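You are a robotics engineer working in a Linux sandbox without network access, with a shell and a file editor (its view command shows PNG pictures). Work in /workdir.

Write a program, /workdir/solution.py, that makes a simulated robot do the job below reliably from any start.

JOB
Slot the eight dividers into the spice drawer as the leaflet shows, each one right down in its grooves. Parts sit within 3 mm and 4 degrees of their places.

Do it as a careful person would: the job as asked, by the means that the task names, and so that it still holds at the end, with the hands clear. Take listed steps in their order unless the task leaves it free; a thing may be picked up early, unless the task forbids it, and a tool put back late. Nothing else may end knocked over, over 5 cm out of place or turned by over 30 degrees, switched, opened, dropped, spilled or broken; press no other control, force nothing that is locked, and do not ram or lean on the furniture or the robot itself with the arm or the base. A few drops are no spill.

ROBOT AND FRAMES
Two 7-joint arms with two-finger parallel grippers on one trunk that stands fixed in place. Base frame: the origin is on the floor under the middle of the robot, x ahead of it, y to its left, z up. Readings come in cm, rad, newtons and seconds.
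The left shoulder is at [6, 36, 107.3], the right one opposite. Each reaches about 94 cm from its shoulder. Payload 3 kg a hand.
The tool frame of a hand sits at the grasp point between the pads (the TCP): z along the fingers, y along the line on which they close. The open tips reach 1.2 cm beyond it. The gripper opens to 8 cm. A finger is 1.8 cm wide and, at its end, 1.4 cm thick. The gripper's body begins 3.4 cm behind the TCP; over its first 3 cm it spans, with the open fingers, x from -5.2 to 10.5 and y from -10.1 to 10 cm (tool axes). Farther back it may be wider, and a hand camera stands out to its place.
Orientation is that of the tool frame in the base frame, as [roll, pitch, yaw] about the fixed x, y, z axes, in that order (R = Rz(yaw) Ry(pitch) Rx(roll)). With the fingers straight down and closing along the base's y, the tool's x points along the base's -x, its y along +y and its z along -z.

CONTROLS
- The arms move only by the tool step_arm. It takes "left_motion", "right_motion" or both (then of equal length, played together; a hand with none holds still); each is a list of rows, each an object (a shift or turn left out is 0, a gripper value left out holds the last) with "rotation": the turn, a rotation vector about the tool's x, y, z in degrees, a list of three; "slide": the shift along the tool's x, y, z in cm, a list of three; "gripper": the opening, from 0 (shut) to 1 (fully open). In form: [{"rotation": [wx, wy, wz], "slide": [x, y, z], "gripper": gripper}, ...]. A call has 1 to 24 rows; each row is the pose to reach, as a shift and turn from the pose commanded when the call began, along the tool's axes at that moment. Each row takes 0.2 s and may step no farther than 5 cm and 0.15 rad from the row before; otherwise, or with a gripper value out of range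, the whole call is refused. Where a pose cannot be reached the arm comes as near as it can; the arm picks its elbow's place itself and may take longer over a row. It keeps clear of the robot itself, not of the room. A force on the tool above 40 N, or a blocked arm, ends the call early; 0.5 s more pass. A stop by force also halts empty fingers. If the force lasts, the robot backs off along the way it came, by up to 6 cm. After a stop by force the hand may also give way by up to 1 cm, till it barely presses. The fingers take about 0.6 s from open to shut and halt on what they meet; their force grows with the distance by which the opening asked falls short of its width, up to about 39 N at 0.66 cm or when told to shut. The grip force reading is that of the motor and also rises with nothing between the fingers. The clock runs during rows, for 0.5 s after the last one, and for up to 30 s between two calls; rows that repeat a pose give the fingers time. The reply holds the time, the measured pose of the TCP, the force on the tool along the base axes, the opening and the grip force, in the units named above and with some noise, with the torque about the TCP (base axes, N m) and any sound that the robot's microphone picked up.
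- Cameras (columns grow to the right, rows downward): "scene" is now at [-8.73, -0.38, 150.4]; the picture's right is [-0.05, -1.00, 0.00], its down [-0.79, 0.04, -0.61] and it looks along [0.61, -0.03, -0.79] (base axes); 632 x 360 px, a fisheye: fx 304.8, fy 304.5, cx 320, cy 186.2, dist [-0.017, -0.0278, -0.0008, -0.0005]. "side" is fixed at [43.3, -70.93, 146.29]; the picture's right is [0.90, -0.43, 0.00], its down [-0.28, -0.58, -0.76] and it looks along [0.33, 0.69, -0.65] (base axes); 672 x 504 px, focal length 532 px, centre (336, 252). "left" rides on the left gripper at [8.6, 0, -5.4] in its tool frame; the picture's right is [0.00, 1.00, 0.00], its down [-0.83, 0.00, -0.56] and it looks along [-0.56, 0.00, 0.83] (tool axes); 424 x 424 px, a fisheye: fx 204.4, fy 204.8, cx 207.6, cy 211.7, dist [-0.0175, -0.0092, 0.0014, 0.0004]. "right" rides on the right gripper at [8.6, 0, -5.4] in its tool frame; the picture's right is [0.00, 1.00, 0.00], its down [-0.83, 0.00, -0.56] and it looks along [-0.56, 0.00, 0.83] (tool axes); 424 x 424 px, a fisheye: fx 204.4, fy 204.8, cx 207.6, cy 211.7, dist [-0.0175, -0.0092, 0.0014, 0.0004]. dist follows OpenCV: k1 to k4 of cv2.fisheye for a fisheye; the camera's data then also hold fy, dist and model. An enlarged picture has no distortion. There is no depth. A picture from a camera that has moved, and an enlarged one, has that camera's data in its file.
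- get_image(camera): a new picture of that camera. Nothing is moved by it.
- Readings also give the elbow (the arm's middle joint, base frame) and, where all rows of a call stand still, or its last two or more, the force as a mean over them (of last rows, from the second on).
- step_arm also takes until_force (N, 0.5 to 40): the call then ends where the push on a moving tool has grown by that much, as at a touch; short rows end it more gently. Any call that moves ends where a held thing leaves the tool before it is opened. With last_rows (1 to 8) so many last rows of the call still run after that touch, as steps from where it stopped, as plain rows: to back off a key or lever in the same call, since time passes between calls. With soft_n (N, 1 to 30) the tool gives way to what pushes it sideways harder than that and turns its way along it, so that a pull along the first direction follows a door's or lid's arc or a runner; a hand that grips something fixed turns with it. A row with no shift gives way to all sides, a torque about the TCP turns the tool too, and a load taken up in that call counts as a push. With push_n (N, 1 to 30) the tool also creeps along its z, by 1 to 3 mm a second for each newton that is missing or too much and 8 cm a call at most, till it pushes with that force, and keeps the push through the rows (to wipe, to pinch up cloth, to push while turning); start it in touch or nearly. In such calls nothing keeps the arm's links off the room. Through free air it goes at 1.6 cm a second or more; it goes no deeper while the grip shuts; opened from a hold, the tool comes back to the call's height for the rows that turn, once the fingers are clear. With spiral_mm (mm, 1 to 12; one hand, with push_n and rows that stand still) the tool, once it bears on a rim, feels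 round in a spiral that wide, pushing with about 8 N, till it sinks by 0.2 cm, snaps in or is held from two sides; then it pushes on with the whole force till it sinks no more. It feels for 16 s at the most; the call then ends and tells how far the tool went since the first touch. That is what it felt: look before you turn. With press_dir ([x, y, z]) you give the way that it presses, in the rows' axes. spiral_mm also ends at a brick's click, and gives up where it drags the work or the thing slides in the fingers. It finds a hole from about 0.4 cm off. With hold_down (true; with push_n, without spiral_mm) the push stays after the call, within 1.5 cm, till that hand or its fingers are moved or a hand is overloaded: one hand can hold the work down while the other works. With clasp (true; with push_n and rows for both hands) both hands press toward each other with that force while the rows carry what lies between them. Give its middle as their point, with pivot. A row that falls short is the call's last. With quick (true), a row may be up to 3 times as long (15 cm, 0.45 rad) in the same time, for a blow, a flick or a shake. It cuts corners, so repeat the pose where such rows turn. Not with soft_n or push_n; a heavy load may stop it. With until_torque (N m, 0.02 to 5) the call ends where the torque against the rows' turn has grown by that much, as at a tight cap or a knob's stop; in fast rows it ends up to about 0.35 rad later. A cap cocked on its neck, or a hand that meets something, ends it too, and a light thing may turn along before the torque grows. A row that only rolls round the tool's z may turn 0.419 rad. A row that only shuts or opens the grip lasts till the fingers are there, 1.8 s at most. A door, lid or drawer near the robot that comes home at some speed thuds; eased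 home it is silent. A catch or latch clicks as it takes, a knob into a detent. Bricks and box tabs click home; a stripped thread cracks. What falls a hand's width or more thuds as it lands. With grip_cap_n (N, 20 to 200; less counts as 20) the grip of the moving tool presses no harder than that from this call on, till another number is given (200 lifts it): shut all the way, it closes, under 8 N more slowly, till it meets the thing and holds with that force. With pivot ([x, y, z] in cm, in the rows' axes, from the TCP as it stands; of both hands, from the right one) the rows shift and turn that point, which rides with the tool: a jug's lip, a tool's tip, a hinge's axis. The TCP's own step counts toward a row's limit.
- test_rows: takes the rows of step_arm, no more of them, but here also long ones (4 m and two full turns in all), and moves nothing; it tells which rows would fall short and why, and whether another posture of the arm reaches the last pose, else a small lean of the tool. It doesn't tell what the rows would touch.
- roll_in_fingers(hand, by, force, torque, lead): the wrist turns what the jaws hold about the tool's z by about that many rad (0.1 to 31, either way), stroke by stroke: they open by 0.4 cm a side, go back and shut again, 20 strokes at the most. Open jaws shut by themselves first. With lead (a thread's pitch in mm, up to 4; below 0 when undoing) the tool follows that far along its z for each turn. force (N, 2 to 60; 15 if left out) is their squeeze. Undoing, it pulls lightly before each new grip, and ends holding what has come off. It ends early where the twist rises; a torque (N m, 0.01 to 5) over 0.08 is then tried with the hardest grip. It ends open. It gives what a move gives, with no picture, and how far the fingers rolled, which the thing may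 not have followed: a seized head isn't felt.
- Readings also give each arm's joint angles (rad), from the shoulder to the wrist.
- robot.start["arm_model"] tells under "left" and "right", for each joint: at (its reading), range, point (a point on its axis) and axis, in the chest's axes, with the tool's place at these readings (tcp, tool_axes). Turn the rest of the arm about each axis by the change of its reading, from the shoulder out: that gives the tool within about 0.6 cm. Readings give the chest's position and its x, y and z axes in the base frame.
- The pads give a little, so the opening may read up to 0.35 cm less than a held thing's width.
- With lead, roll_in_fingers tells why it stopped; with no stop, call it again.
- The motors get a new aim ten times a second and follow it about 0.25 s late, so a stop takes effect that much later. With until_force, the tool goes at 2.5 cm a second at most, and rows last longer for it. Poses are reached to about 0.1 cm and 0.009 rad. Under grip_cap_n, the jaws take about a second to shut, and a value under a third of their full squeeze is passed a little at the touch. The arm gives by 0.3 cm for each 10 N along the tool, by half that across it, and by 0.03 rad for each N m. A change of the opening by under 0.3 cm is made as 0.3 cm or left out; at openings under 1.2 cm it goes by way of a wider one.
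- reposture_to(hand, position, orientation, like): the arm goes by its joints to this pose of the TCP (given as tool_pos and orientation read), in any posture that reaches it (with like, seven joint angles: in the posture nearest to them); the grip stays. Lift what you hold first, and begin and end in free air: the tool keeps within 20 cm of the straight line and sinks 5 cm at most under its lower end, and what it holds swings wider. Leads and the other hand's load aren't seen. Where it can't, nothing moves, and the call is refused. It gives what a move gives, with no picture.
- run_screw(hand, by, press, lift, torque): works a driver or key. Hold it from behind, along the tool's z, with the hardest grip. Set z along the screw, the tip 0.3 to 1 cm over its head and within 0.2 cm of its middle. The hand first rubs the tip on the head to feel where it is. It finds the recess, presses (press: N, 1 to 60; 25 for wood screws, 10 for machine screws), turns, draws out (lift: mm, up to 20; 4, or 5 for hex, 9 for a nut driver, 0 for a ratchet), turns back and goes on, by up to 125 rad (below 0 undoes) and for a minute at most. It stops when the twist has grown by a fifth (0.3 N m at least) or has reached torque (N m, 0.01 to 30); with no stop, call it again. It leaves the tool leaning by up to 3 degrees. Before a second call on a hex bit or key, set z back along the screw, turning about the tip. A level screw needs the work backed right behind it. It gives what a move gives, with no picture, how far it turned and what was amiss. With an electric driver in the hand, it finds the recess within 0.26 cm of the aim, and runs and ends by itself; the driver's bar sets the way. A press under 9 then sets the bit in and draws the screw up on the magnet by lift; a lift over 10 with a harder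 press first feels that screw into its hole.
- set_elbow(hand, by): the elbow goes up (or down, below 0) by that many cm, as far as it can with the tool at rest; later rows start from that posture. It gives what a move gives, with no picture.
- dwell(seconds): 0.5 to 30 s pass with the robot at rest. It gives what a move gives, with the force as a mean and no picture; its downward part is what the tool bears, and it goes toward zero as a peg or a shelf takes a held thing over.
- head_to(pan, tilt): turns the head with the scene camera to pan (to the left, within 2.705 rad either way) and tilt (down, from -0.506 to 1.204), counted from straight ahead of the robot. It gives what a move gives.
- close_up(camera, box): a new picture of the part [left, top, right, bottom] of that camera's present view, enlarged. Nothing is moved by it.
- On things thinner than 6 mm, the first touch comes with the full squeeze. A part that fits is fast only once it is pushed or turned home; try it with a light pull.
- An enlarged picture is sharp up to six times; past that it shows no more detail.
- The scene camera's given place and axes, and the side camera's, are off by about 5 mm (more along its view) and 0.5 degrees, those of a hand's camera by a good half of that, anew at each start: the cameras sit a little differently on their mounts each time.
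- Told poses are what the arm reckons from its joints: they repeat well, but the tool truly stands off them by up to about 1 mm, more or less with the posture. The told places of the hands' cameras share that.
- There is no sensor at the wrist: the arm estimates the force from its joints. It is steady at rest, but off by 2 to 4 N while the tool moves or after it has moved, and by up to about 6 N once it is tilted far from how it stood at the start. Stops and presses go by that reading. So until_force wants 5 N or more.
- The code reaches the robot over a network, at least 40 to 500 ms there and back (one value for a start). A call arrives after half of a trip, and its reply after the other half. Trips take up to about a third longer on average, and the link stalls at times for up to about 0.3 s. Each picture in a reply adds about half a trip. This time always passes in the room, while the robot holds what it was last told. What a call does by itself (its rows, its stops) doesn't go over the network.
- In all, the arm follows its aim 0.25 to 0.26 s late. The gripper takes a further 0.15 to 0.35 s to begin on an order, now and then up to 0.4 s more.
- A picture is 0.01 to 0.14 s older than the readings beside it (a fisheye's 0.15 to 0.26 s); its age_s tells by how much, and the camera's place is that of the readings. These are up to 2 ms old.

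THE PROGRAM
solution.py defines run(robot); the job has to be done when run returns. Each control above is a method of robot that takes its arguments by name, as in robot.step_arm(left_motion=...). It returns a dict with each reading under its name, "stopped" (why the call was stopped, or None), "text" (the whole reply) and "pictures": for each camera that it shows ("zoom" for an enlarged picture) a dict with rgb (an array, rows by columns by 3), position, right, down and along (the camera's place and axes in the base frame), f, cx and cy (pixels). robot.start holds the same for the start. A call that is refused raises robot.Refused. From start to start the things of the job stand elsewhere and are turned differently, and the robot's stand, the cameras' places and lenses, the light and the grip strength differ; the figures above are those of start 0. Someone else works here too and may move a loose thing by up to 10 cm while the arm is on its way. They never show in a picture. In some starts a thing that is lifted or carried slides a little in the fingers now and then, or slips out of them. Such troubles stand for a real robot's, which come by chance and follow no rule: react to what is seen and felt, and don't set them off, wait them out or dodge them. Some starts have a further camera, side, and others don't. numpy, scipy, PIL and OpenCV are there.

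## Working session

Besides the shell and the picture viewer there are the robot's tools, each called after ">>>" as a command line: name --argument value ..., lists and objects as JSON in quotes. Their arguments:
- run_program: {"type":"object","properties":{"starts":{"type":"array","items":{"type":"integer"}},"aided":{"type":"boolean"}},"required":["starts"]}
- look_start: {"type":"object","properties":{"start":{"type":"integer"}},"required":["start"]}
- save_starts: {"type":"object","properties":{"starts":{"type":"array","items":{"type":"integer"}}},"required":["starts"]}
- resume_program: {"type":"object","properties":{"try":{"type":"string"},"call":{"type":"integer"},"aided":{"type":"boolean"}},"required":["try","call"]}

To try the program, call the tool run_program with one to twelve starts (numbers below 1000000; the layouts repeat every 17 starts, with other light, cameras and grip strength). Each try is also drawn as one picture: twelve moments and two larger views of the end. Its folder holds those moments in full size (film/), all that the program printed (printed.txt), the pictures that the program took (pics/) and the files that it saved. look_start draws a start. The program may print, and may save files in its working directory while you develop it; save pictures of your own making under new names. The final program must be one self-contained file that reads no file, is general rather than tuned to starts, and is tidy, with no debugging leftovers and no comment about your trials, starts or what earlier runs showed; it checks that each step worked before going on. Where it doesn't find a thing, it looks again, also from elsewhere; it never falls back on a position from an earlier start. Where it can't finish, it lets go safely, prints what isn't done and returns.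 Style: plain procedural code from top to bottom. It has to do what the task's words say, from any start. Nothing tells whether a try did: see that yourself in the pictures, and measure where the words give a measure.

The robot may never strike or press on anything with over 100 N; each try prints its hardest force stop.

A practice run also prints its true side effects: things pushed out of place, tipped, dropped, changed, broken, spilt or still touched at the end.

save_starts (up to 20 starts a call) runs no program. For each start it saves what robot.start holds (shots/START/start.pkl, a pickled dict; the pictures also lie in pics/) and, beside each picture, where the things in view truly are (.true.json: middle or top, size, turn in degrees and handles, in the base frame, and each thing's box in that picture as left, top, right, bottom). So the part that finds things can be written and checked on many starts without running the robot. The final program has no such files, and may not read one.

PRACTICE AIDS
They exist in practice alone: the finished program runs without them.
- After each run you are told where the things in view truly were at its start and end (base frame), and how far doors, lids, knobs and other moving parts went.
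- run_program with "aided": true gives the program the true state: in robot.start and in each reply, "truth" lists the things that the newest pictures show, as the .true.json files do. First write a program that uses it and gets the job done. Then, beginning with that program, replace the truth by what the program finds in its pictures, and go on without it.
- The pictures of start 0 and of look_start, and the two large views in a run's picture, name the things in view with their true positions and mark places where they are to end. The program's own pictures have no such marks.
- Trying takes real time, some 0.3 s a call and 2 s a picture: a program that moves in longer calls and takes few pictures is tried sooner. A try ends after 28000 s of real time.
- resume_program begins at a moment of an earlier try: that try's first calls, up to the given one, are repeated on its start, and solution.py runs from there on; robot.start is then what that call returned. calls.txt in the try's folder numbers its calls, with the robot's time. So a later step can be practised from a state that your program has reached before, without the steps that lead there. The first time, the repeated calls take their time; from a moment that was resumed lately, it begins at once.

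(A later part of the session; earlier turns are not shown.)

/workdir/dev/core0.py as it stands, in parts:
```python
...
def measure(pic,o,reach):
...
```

View /workdir/runs/028_start111/film.png

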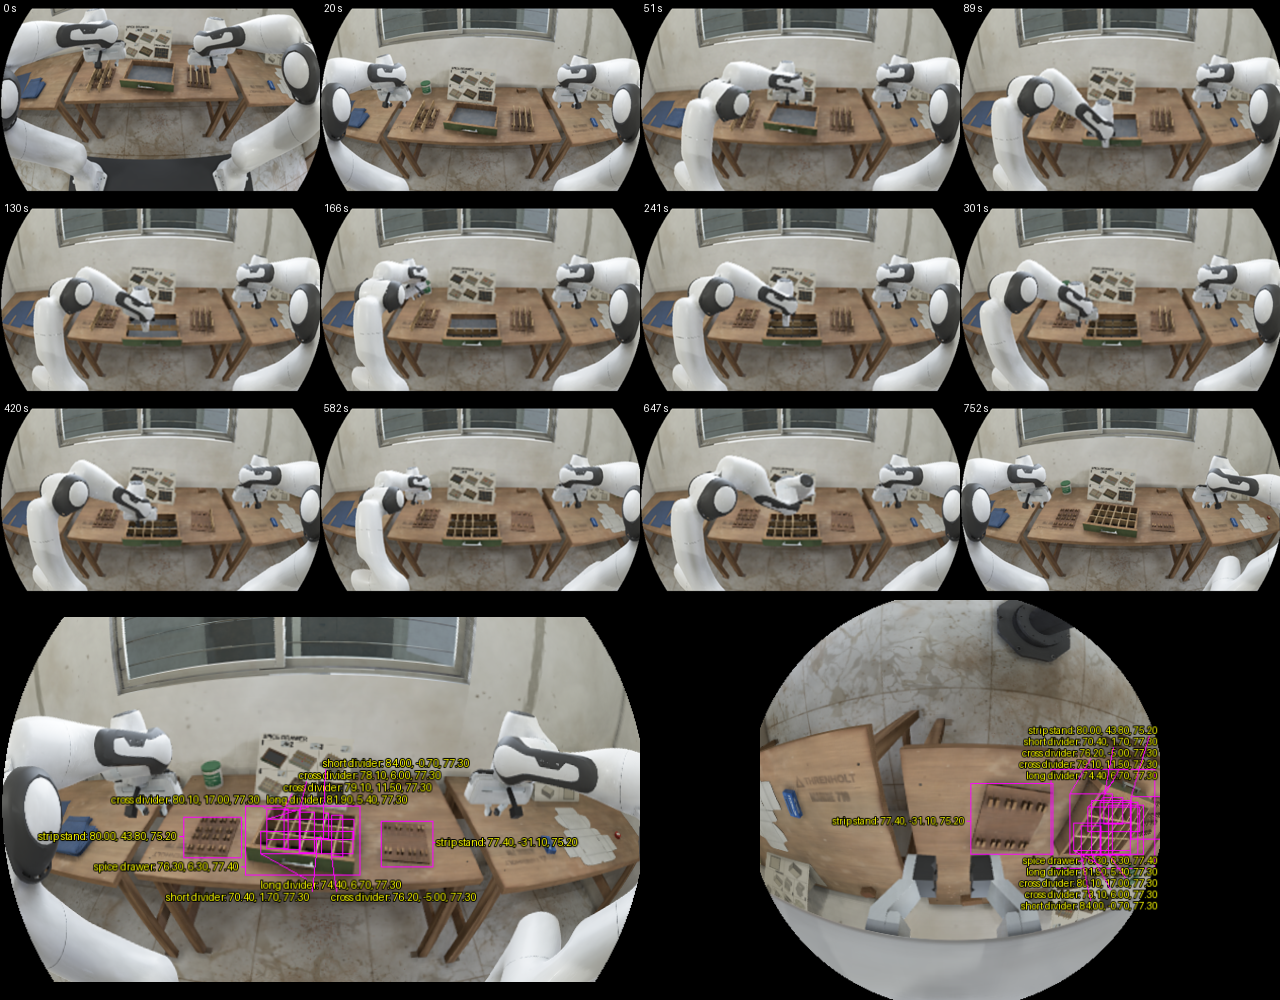

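View /workdir/runs/028_start118/film.png

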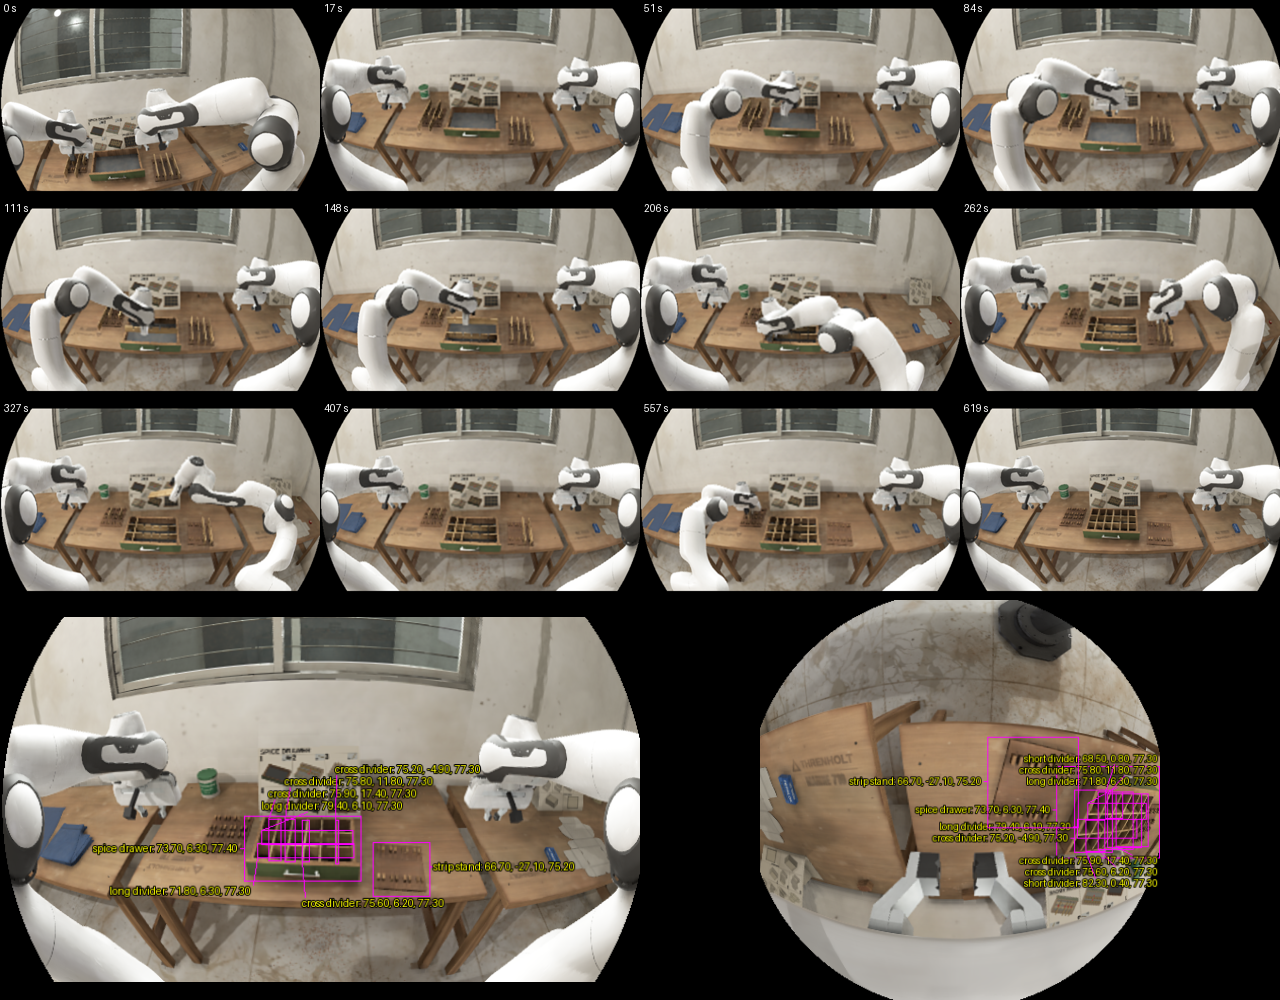

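>>> run_program --starts '[4021,15877,29304,77015,130462,248811,391007,505050,612345,733219,864200,987651]'

```text
start 4021: the program ran to its end; ended at 640 s after 301 calls; force stops 0; side effects: none; picture: runs/029_start4021/film.png
truly, at the start (base frame, cm): spice drawer middle [77.7, 6.3, 77.4], turned -100.0 degrees; long divider middle [80.2, 50.6, 77.4], turned -1.0 degrees; long divider middle [79.9, 41.6, 77.4], turned -1.0 degrees; cross divider middle [78.4, -24.0, 77.4], turned -8.0 degrees; cross divider middle [77.8, -28.5, 77.4], turned -8.0 degrees; cross divider middle [77.2, -32.9, 77.4], turned -8.0 degrees; cross divider middle [76.5, -37.4, 77.4], turned -8.0 degrees; short divider middle [80.1, 46.1, 77.4], turned -1.0 degrees; short divider middle [79.8, 37.1, 77.4], turned -1.0 degrees; strip stand middle [77.5, -30.7, 75.2], turned -98.0 degrees
truly, at the end (base frame, cm): spice drawer middle [76.2, 6.3, 77.4], turned -100.0 degrees; long divider middle [81.8, 5.3, 77.3], turned -100.0 degrees; long divider middle [74.3, 6.7, 77.3], turned -100.0 degrees; cross divider middle [80.0, 17.0, 77.3], turned -10.0 degrees; cross divider middle [79.0, 11.5, 77.3], turned -10.0 degrees; cross divider middle [78.0, 6.0, 77.3], turned -10.0 degrees; cross divider middle [76.1, -5.0, 77.3], turned -10.0 degrees; short divider middle [70.3, 1.7, 77.3], turned 170.0 degrees; short divider middle [83.9, -0.7, 77.3], turned -10.0 degrees; strip stand middle [80.0, 43.9, 75.2], turned -91.0 degrees; strip stand middle [77.4, -30.9, 75.2], turned -98.0 degrees
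All eight dividers are down in their grooves.

start 15877: the program ran to its end; ended at 643 s after 304 calls; force stops 0; side effects: none; picture: runs/029_start15877/film.png
truly, at the start (base frame, cm): spice drawer middle [75.5, 6.1, 77.4], turned -92.0 degrees; long divider middle [83.6, 45.0, 77.4], turned -2.0 degrees; long divider middle [83.4, 36.0, 77.4], turned -2.0 degrees; cross divider middle [67.4, -21.1, 77.4], turned -7.0 degrees; cross divider middle [66.9, -25.6, 77.4], turned -7.0 degrees; cross divider middle [66.4, -30.0, 77.4], turned -7.0 degrees; cross divider middle [65.9, -34.5, 77.4], turned -7.0 degrees; short divider middle [83.5, 40.5, 77.4], turned -2.0 degrees; short divider middle [83.2, 31.5, 77.4], turned -2.0 degrees; strip stand middle [66.6, -27.8, 75.2], turned -97.0 degrees
truly, at the end (base frame, cm): spice drawer middle [73.9, 6.2, 77.4], turned -92.0 degrees; long divider middle [79.6, 6.1, 77.3], turned -92.0 degrees; long divider middle [72.0, 6.3, 77.3], turned -92.0 degrees; cross divider middle [76.1, 17.4, 77.3], turned -2.0 degrees; cross divider middle [75.9, 11.8, 77.3], turned -2.0 degrees; cross divider middle [75.8, 6.2, 77.3], turned -2.0 degrees; cross divider middle [75.4, -5.0, 77.3], turned -2.0 degrees; short divider middle [68.8, 0.7, 77.3], turned 178.0 degrees; short divider middle [82.5, 0.4, 77.3], turned -2.0 degrees; strip stand middle [66.6, -27.6, 75.2], turned -97.0 degrees
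All eight dividers are down in their grooves.

start 29304: the program ran to its end; ended at 592 s after 318 calls; force stops 0; side effects: none; picture: runs/029_start29304/film.png
truly, at the start (base frame, cm): spice drawer middle [75.3, 3.3, 77.4], turned -97.0 degrees; long divider middle [70.1, 43.6, 77.4], turned 16.0 degrees; long divider middle [72.6, 35.0, 77.4], turned 16.0 degrees; cross divider middle [79.7, -26.5, 77.4], turned 10.0 degrees; cross divider middle [80.5, -30.9, 77.4], turned 10.0 degrees; cross divider middle [81.2, -35.4, 77.4], turned 10.0 degrees; cross divider middle [82.0, -39.8, 77.4], turned 10.0 degrees; short divider middle [71.4, 39.3, 77.4], turned 16.0 degrees; short divider middle [73.9, 30.6, 77.4], turned 16.0 degrees; strip stand middle [72.0, 37.1, 75.2], turned -74.0 degrees
truly, at the end (base frame, cm): spice drawer middle [74.0, 3.5, 77.4], turned -98.0 degrees; long divider middle [79.7, 2.7, 77.3], turned 82.0 degrees; long divider middle [72.1, 3.7, 77.3], turned 82.0 degrees; cross divider middle [77.4, 14.3, 77.3], turned -8.0 degrees; cross divider middle [76.6, 8.8, 77.3], turned -8.0 degrees; cross divider middle [75.9, 3.2, 77.3], turned -8.0 degrees; cross divider middle [74.4, -7.9, 77.3], turned -8.0 degrees; short divider middle [68.3, -1.5, 77.3], turned 172.0 degrees; short divider middle [82.0, -3.3, 77.3], turned -8.0 degrees; strip stand middle [72.0, 37.1, 75.2], turned -74.0 degrees
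All eight dividers are down in their grooves.

start 77015: the program ran to its end; ended at 559 s after 317 calls; force stops 0; side effects: none; picture: runs/029_start77015/film.png
truly, at the start (base frame, cm): spice drawer middle [75.6, 6.7, 77.4], turned -93.0 degrees; long divider middle [76.4, 45.9, 77.4], turned 15.0 degrees; long divider middle [78.8, 37.3, 77.4], turned 15.0 degrees; cross divider middle [85.5, -21.0, 77.4], turned -15.0 degrees; cross divider middle [84.4, -25.4, 77.4], turned -15.0 degrees; cross divider middle [83.3, -29.7, 77.4], turned -15.0 degrees; cross divider middle [82.1, -34.1, 77.4], turned -15.0 degrees; short divider middle [77.6, 41.6, 77.4], turned 15.0 degrees; short divider middle [79.9, 32.9, 77.4], turned 15.0 degrees; strip stand middle [78.2, 39.4, 75.2], turned -75.0 degrees
truly, at the end (base frame, cm): spice drawer middle [75.6, 7.0, 77.4], turned -92.0 degrees; long divider middle [81.3, 6.9, 77.3], turned 88.0 degrees; long divider middle [73.7, 7.0, 77.3], turned -92.0 degrees; cross divider middle [77.8, 18.2, 77.3], turned -2.0 degrees; cross divider middle [77.6, 12.6, 77.3], turned -2.0 degrees; cross divider middle [77.5, 7.0, 77.3], turned -2.0 degrees; cross divider middle [77.2, -4.3, 77.3], turned -2.0 degrees; short divider middle [70.5, 1.5, 77.3], turned 178.0 degrees; short divider middle [84.3, 1.1, 77.3], turned -2.0 degrees; strip stand middle [78.3, 38.9, 75.2], turned -74.0 degrees
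All eight dividers are down in their grooves.

start 130462: the program ran to its end; ended at 518 s after 306 calls; force stops 0; side effects: none; picture: runs/029_start130462/film.png
truly, at the start (base frame, cm): spice drawer middle [74.0, 3.4, 77.4], turned -87.0 degrees; long divider middle [85.2, 42.3, 77.4], turned 3.0 degrees; long divider middle [85.7, 33.3, 77.4], turned 3.0 degrees; cross divider middle [82.6, -28.0, 77.4], turned 24.0 degrees; cross divider middle [84.5, -32.1, 77.4], turned 24.0 degrees; cross divider middle [86.3, -36.2, 77.4], turned 24.0 degrees; cross divider middle [88.1, -40.3, 77.4], turned 24.0 degrees; short divider middle [85.4, 37.8, 77.4], turned 3.0 degrees; short divider middle [85.9, 28.8, 77.4], turned 3.0 degrees
truly, at the end (base frame, cm): spice drawer middle [72.6, 3.5, 77.4], turned -87.0 degrees; long divider middle [78.3, 3.8, 77.3], turned -87.0 degrees; long divider middle [70.7, 3.4, 77.3], turned -87.0 degrees; cross divider middle [73.9, 14.8, 77.3], turned 3.0 degrees; cross divider middle [74.2, 9.2, 77.3], turned 3.0 degrees; cross divider middle [74.5, 3.6, 77.3], turned 3.0 degrees; cross divider middle [75.1, -7.6, 77.3], turned 3.0 degrees; short divider middle [67.9, -2.4, 77.3], turned -177.0 degrees; short divider middle [81.7, -1.7, 77.3], turned 3.0 degrees
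All eight dividers are down in their grooves.

start 248811: the program ran to its end; ended at 621 s after 315 calls; force stops 0; side effects: none; picture: runs/029_start248811/film.png
truly, at the start (base frame, cm): spice drawer middle [75.5, 6.1, 77.4], turned -92.0 degrees; long divider middle [83.6, 45.0, 77.4], turned -2.0 degrees; long divider middle [83.4, 36.0, 77.4], turned -2.0 degrees; cross divider middle [67.4, -21.1, 77.4], turned -7.0 degrees; cross divider middle [66.9, -25.6, 77.4], turned -7.0 degrees; cross divider middle [66.4, -30.0, 77.4], turned -7.0 degrees; cross divider middle [65.9, -34.5, 77.4], turned -7.0 degrees; short divider middle [83.5, 40.5, 77.4], turned -2.0 degrees; short divider middle [83.2, 31.5, 77.4], turned -2.0 degrees; strip stand middle [66.6, -27.8, 75.2], turned -97.0 degrees; strip stand middle [83.4, 38.3, 75.2], turned -92.0 degrees
truly, at the end (base frame, cm): spice drawer middle [74.1, 6.2, 77.4], turned -91.0 degrees; long divider middle [79.8, 6.1, 77.3], turned -91.0 degrees; long divider middle [72.2, 6.2, 77.3], turned -91.0 degrees; cross divider middle [76.3, 17.4, 77.3], turned -1.0 degrees; cross divider middle [76.1, 11.8, 77.3], turned -1.0 degrees; cross divider middle [76.0, 6.2, 77.3], turned -1.0 degrees; cross divider middle [75.7, -5.0, 77.3], turned -2.0 degrees; short divider middle [69.0, 0.7, 77.3], turned 178.0 degrees; short divider middle [82.8, 0.4, 77.3], turned -1.0 degrees; strip stand middle [66.6, -27.8, 75.2], turned -97.0 degrees
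All eight dividers are down in their grooves.

start 391007: the program ran to its end; ended at 536 s after 303 calls; force stops 0; side effects: none; picture: runs/029_start391007/film.png
truly, at the start (base frame, cm): spice drawer middle [79.4, 7.1, 77.4], turned -78.0 degrees; long divider middle [80.3, 50.3, 77.4], turned -2.0 degrees; long divider middle [80.0, 41.3, 77.4], turned -2.0 degrees; cross divider middle [82.5, -22.4, 77.4], turned 5.0 degrees; cross divider middle [82.9, -26.8, 77.4], turned 5.0 degrees; cross divider middle [83.3, -31.3, 77.4], turned 5.0 degrees; cross divider middle [83.7, -35.8, 77.4], turned 5.0 degrees; short divider middle [80.2, 45.8, 77.4], turned -2.0 degrees; short divider middle [79.9, 36.8, 77.4], turned -2.0 degrees; strip stand middle [83.1, -29.1, 75.2], turned -85.0 degrees
truly, at the end (base frame, cm): spice drawer middle [78.0, 6.9, 77.4], turned -78.0 degrees; long divider middle [83.6, 8.2, 77.3], turned -78.0 degrees; long divider middle [76.2, 6.5, 77.3], turned -78.0 degrees; cross divider middle [77.5, 18.3, 77.3], turned 12.0 degrees; cross divider middle [78.7, 12.8, 77.3], turned 12.0 degrees; cross divider middle [79.9, 7.4, 77.3], turned 12.0 degrees; cross divider middle [82.3, -3.6, 77.3], turned 12.0 degrees; short divider middle [74.4, 0.4, 77.3], turned -168.0 degrees; short divider middle [87.8, 3.3, 77.3], turned 12.0 degrees; strip stand middle [80.1, 44.1, 75.2], turned -92.0 degrees
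All eight dividers are down in their grooves.

start 505050: the program ran to its end; ended at 592 s after 316 calls; force stops 0; side effects: none; picture: runs/029_start505050/film.png
truly, at the start (base frame, cm): spice drawer middle [76.5, 2.6, 77.4], turned -84.0 degrees; long divider middle [71.2, 45.6, 77.4], turned 5.0 degrees; long divider middle [72.0, 36.6, 77.4], turned 5.0 degrees; cross divider middle [72.1, -26.9, 77.4], turned -24.0 degrees; cross divider middle [70.3, -31.1, 77.4], turned -24.0 degrees; cross divider middle [68.5, -35.2, 77.4], turned -24.0 degrees; cross divider middle [66.7, -39.3, 77.4], turned -24.0 degrees; short divider middle [71.6, 41.1, 77.4], turned 5.0 degrees; short divider middle [72.4, 32.1, 77.4], turned 5.0 degrees; strip stand middle [69.4, -33.1, 75.2], turned -114.0 degrees; strip stand middle [71.8, 38.9, 75.2], turned -85.0 degrees
truly, at the end (base frame, cm): spice drawer middle [75.1, 2.5, 77.4], turned -84.0 degrees; long divider middle [80.8, 3.1, 77.3], turned 96.0 degrees; long divider middle [73.2, 2.3, 77.3], turned 96.0 degrees; cross divider middle [75.8, 13.9, 77.3], turned 6.0 degrees; cross divider middle [76.4, 8.3, 77.3], turned 6.0 degrees; cross divider middle [77.0, 2.8, 77.3], turned 6.0 degrees; cross divider middle [78.2, -8.4, 77.3], turned 6.0 degrees; short divider middle [70.8, -3.6, 77.3], turned -174.0 degrees; short divider middle [84.5, -2.1, 77.3], turned 6.0 degrees; strip stand middle [71.8, 38.8, 75.2], turned -85.0 degrees; strip stand middle [69.4, -33.2, 75.2], turned -114.0 degrees
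All eight dividers are down in their grooves.

start 612345: the program ran to its end; ended at 486 s after 306 calls; force stops 0; side effects: none; picture: runs/029_start612345/film.png
truly, at the start (base frame, cm): spice drawer middle [75.6, 6.7, 77.4], turned -93.0 degrees; long divider middle [76.4, 45.9, 77.4], turned 15.0 degrees; long divider middle [78.8, 37.3, 77.4], turned 15.0 degrees; cross divider middle [85.5, -21.0, 77.4], turned -15.0 degrees; cross divider middle [84.4, -25.4, 77.4], turned -15.0 degrees; cross divider middle [83.3, -29.7, 77.4], turned -15.0 degrees; cross divider middle [82.1, -34.1, 77.4], turned -15.0 degrees; short divider middle [77.6, 41.6, 77.4], turned 15.0 degrees; short divider middle [79.9, 32.9, 77.4], turned 15.0 degrees; strip stand middle [83.8, -27.6, 75.2], turned -105.0 degrees
truly, at the end (base frame, cm): spice drawer middle [75.7, 6.8, 77.4], turned -92.0 degrees; long divider middle [81.4, 6.6, 77.3], turned 88.0 degrees; long divider middle [73.8, 6.9, 77.3], turned -92.0 degrees; cross divider middle [78.1, 18.0, 77.3], turned -2.0 degrees; cross divider middle [77.9, 12.4, 77.3], turned -2.0 degrees; cross divider middle [77.6, 6.7, 77.3], turned -2.0 degrees; cross divider middle [77.2, -4.4, 77.3], turned -2.0 degrees; short divider middle [70.5, 1.4, 77.3], turned 178.0 degrees; short divider middle [84.3, 0.9, 77.3], turned -2.0 degrees; strip stand middle [78.2, 39.3, 75.2], turned -75.0 degrees
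All eight dividers are down in their grooves.

start 733219: the program ran to its end; ended at 754 s after 403 calls; force stops 0; side effects: none; picture: runs/029_start733219/film.png
truly, at the start (base frame, cm): spice drawer middle [77.7, 6.3, 77.4], turned -100.0 degrees; long divider middle [80.2, 50.6, 77.4], turned -1.0 degrees; long divider middle [79.9, 41.6, 77.4], turned -1.0 degrees; cross divider middle [78.4, -24.0, 77.4], turned -8.0 degrees; cross divider middle [77.8, -28.5, 77.4], turned -8.0 degrees; cross divider middle [77.2, -32.9, 77.4], turned -8.0 degrees; cross divider middle [76.5, -37.4, 77.4], turned -8.0 degrees; short divider middle [80.1, 46.1, 77.4], turned -1.0 degrees; short divider middle [79.8, 37.1, 77.4], turned -1.0 degrees; strip stand middle [77.5, -30.7, 75.2], turned -98.0 degrees; strip stand middle [80.0, 43.9, 75.2], turned -91.0 degrees
truly, at the end (base frame, cm): spice drawer middle [77.5, 6.2, 77.4], turned -100.0 degrees; long divider middle [83.1, 5.2, 77.3], turned -100.0 degrees; long divider middle [75.7, 6.5, 77.3], turned 80.0 degrees; cross divider middle [81.3, 16.9, 77.3], turned -10.0 degrees; cross divider middle [80.3, 11.4, 77.3], turned -10.0 degrees; cross divider middle [79.4, 5.9, 77.3], turned -10.0 degrees; cross divider middle [77.5, -5.2, 77.3], turned -10.0 degrees; short divider middle [71.7, 1.4, 77.3], turned 170.0 degrees; short divider middle [85.3, -0.8, 77.3], turned -10.0 degrees; strip stand middle [80.0, 44.4, 75.2], turned -91.0 degrees; strip stand middle [77.5, -30.6, 75.2], turned -98.0 degrees
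Trying again: the left hand did not get where it was sent (stopped in row 2 (left hand): the held thing left the tool; the commanded pose is now the measured one).
Trying again: the divider slipped out of the fingers.
Trying again: the divider slipped out of the fingers.
Trying again: the divider slipped out of the fingers.
Trying again: the divider slipped out of the fingers.
All eight dividers are down in their grooves.

start 864200: the program ran to its end; ended at 544 s after 308 calls; force stops 0; side effects: none; picture: runs/029_start864200/film.png
truly, at the start (base frame, cm): spice drawer middle [75.6, 6.7, 77.4], turned -93.0 degrees; long divider middle [76.4, 45.9, 77.4], turned 15.0 degrees; long divider middle [78.8, 37.3, 77.4], turned 15.0 degrees; cross divider middle [85.5, -21.0, 77.4], turned -15.0 degrees; cross divider middle [84.4, -25.4, 77.4], turned -15.0 degrees; cross divider middle [83.3, -29.7, 77.4], turned -15.0 degrees; cross divider middle [82.1, -34.1, 77.4], turned -15.0 degrees; short divider middle [77.6, 41.6, 77.4], turned 15.0 degrees; short divider middle [79.9, 32.9, 77.4], turned 15.0 degrees; strip stand middle [83.8, -27.6, 75.2], turned -105.0 degrees
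truly, at the end (base frame, cm): spice drawer middle [75.2, 6.7, 77.4], turned -94.0 degrees; long divider middle [80.9, 6.3, 77.3], turned 86.0 degrees; long divider middle [73.3, 6.8, 77.3], turned -94.0 degrees; cross divider middle [77.8, 17.7, 77.3], turned -4.0 degrees; cross divider middle [77.4, 12.2, 77.3], turned -4.0 degrees; cross divider middle [77.1, 6.6, 77.3], turned -4.0 degrees; cross divider middle [76.4, -4.6, 77.3], turned -4.0 degrees; short divider middle [69.9, 1.4, 77.3], turned 176.0 degrees; short divider middle [83.6, 0.5, 77.3], turned -4.0 degrees; strip stand middle [78.2, 39.4, 75.2], turned -75.0 degrees
All eight dividers are down in their grooves.

start 987651: the program ran to its end; ended at 545 s after 326 calls; force stops 0; side effects: none; picture: runs/029_start987651/film.png
truly, at the start (base frame, cm): spice drawer middle [75.1, 10.9, 77.4], turned 92.0 degrees; long divider middle [74.7, 50.0, 77.4], turned -1.0 degrees; long divider middle [74.5, 41.0, 77.4], turned -1.0 degrees; cross divider middle [83.6, -16.1, 77.4], turned 13.0 degrees; cross divider middle [84.6, -20.5, 77.4], turned 13.0 degrees; cross divider middle [85.6, -24.9, 77.4], turned 13.0 degrees; cross divider middle [86.6, -29.3, 77.4], turned 13.0 degrees; short divider middle [74.6, 45.5, 77.4], turned -1.0 degrees; short divider middle [74.5, 36.5, 77.4], turned -1.0 degrees; strip stand middle [85.1, -22.7, 75.2], turned -77.0 degrees
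truly, at the end (base frame, cm): spice drawer middle [73.7, 11.1, 77.4], turned 92.0 degrees; long divider middle [68.0, 10.8, 77.3], turned -88.0 degrees; long divider middle [75.6, 11.2, 77.3], turned -88.0 degrees; cross divider middle [72.2, -0.2, 77.3], turned -178.0 degrees; cross divider middle [72.0, 5.4, 77.3], turned -178.0 degrees; cross divider middle [71.8, 11.0, 77.3], turned 2.0 degrees; cross divider middle [71.3, 22.2, 77.3], turned 2.0 degrees; short divider middle [78.5, 16.8, 77.3], turned 2.0 degrees; short divider middle [64.7, 16.3, 77.3], turned -178.0 degrees; strip stand middle [74.6, 44.1, 75.2], turned -91.0 degrees
All eight dividers are down in their grooves.
```

```bash
cd /workdir && python - <<'E'
import re
src=open('/tmp/measure.py').read()
D='''
4021 77.7 6.3 | 76.2 6.3 -100 | 81.8 5.3 -100 74.3 6.7 -100 80.0 17.0 -10 79.0 11.5 -10 78.0 6.0 -10 76.1 -5.0 -10 70.3 1.7 170 83.9 -0.7 -10
15877 75.5 6.1 | 73.9 6.2 -92 | 79.6 6.1 -92 72.0 6.3 -92 76.1 17.4 -2 75.9 11.8 -2 75.8 6.2 -2 75.4 -5.0 -2 68.8 0.7 178 82.5 0.4 -2
29304 75.3 3.3 | 74.0 3.5 -98 | 79.7 2.7 82 72.1 3.7 82 77.4 14.3 -8 76.6 8.8 -8 75.9 3.2 -8 74.4 -7.9 -8 68.3 -1.5 172 82.0 -3.3 -8
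77015 75.6 6.7 | 75.6 7.0 -92 | 81.3 6.9 88 73.7 7.0 -92 77.8 18.2 -2 77.6 12.6 -2 77.5 7.0 -2 77.2 -4.3 -2 70.5 1.5 178 84.3 1.1 -2
130462 74.0 3.4 | 72.6 3.5 -87 | 78.3 3.8 -87 70.7 3.4 -87 73.9 14.8 3 74.2 9.2 3 74.5 3.6 3 75.1 -7.6 3 67.9 -2.4 -177 81.7 -1.7 3
248811 75.5 6.1 | 74.1 6.2 -91 | 79.8 6.1 -91 72.2 6.2 -91 76.3 17.4 -1 76.1 11.8 -1 76.0 6.2 -1 75.7 -5.0 -2 69.0 0.7 178 82.8 0.4 -1
391007 79.4 7.1 | 78.0 6.9 -78 | 83.6 8.2 -78 76.2 6.5 -78 77.5 18.3 12 78.7 12.8 12 79.9 7.4 12 82.3 -3.6 12 74.4 0.4 -168 87.8 3.3 12
505050 76.5 2.6 | 75.1 2.5 -84 | 80.8 3.1 96 73.2 2.3 96 75.8 13.9 6 76.4 8.3 6 77.0 2.8 6 78.2 -8.4 6 70.8 -3.6 -174 84.5 -2.1 6
612345 75.6 6.7 | 75.7 6.8 -92 | 81.4 6.6 88 73.8 6.9 -92 78.1 18.0 -2 77.9 12.4 -2 77.6 6.7 -2 77.2 -4.4 -2 70.5 1.4 178 84.3 0.9 -2
733219 77.7 6.3 | 77.5 6.2 -100 | 83.1 5.2 -100 75.7 6.5 80 81.3 16.9 -10 80.3 11.4 -10 79.4 5.9 -10 77.5 -5.2 -10 71.7 1.4 170 85.3 -0.8 -10
864200 75.6 6.7 | 75.2 6.7 -94 | 80.9 6.3 86 73.3 6.8 -94 77.8 17.7 -4 77.4 12.2 -4 77.1 6.6 -4 76.4 -4.6 -4 69.9 1.4 176 83.6 0.5 -4
987651 75.1 10.9 | 73.7 11.1 92 | 68.0 10.8 -88 75.6 11.2 -88 72.2 -0.2 -178 72.0 5.4 -178 71.8 11.0 2 71.3 22.2 2 78.5 16.8 2 64.7 16.3 -178
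'''
exec(re.sub(r'D = """.*?"""', '', src, flags=re.S))
E
grep -c "Trying again" runs/02[789]_*/printed.txt | grep -v ":0"; cat runs/02[789]_*/printed.txt | cut -c1-60 | sort | uniq -c; cmp solution.py runs/029_start987651/solution.py && echo "same file"
```

```text
4021 places 8 worst 0.8 mm turn 0 deg drawer moved 1.5 cm
15877 places 8 worst 1.2 mm turn 0 deg drawer moved 1.6 cm
29304 places 8 worst 1.5 mm turn 0 deg drawer moved 1.3 cm
77015 places 8 worst 1.2 mm turn 0 deg drawer moved 0.3 cm
130462 places 8 worst 0.7 mm turn 0 deg drawer moved 1.4 cm
248811 places 8 worst 1.1 mm turn 1 deg drawer moved 1.4 cm
391007 places 8 worst 1.3 mm turn 0 deg drawer moved 1.4 cm
505050 places 8 worst 1.0 mm turn 0 deg drawer moved 1.4 cm
612345 places 8 worst 1.3 mm turn 0 deg drawer moved 0.1 cm
733219 places 8 worst 1.8 mm turn 0 deg drawer moved 0.2 cm
864200 places 8 worst 1.0 mm turn 0 deg drawer moved 0.4 cm
987651 places 8 worst 1.1 mm turn 0 deg drawer moved 1.4 cm
runs/027_start103/printed.txt:1
runs/027_start105/printed.txt:2
runs/027_start107/printed.txt:1
runs/028_start111/printed.txt:3
runs/028_start118/printed.txt:2
runs/029_start733219/printed.txt:5
     29 All eight dividers are down in their grooves.
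     11 Trying again: the divider slipped out of the fingers.
      2 Trying again: the left hand did not get where it was sent (s
      1 Trying again: the right hand did not get where it was sent (
same file
```

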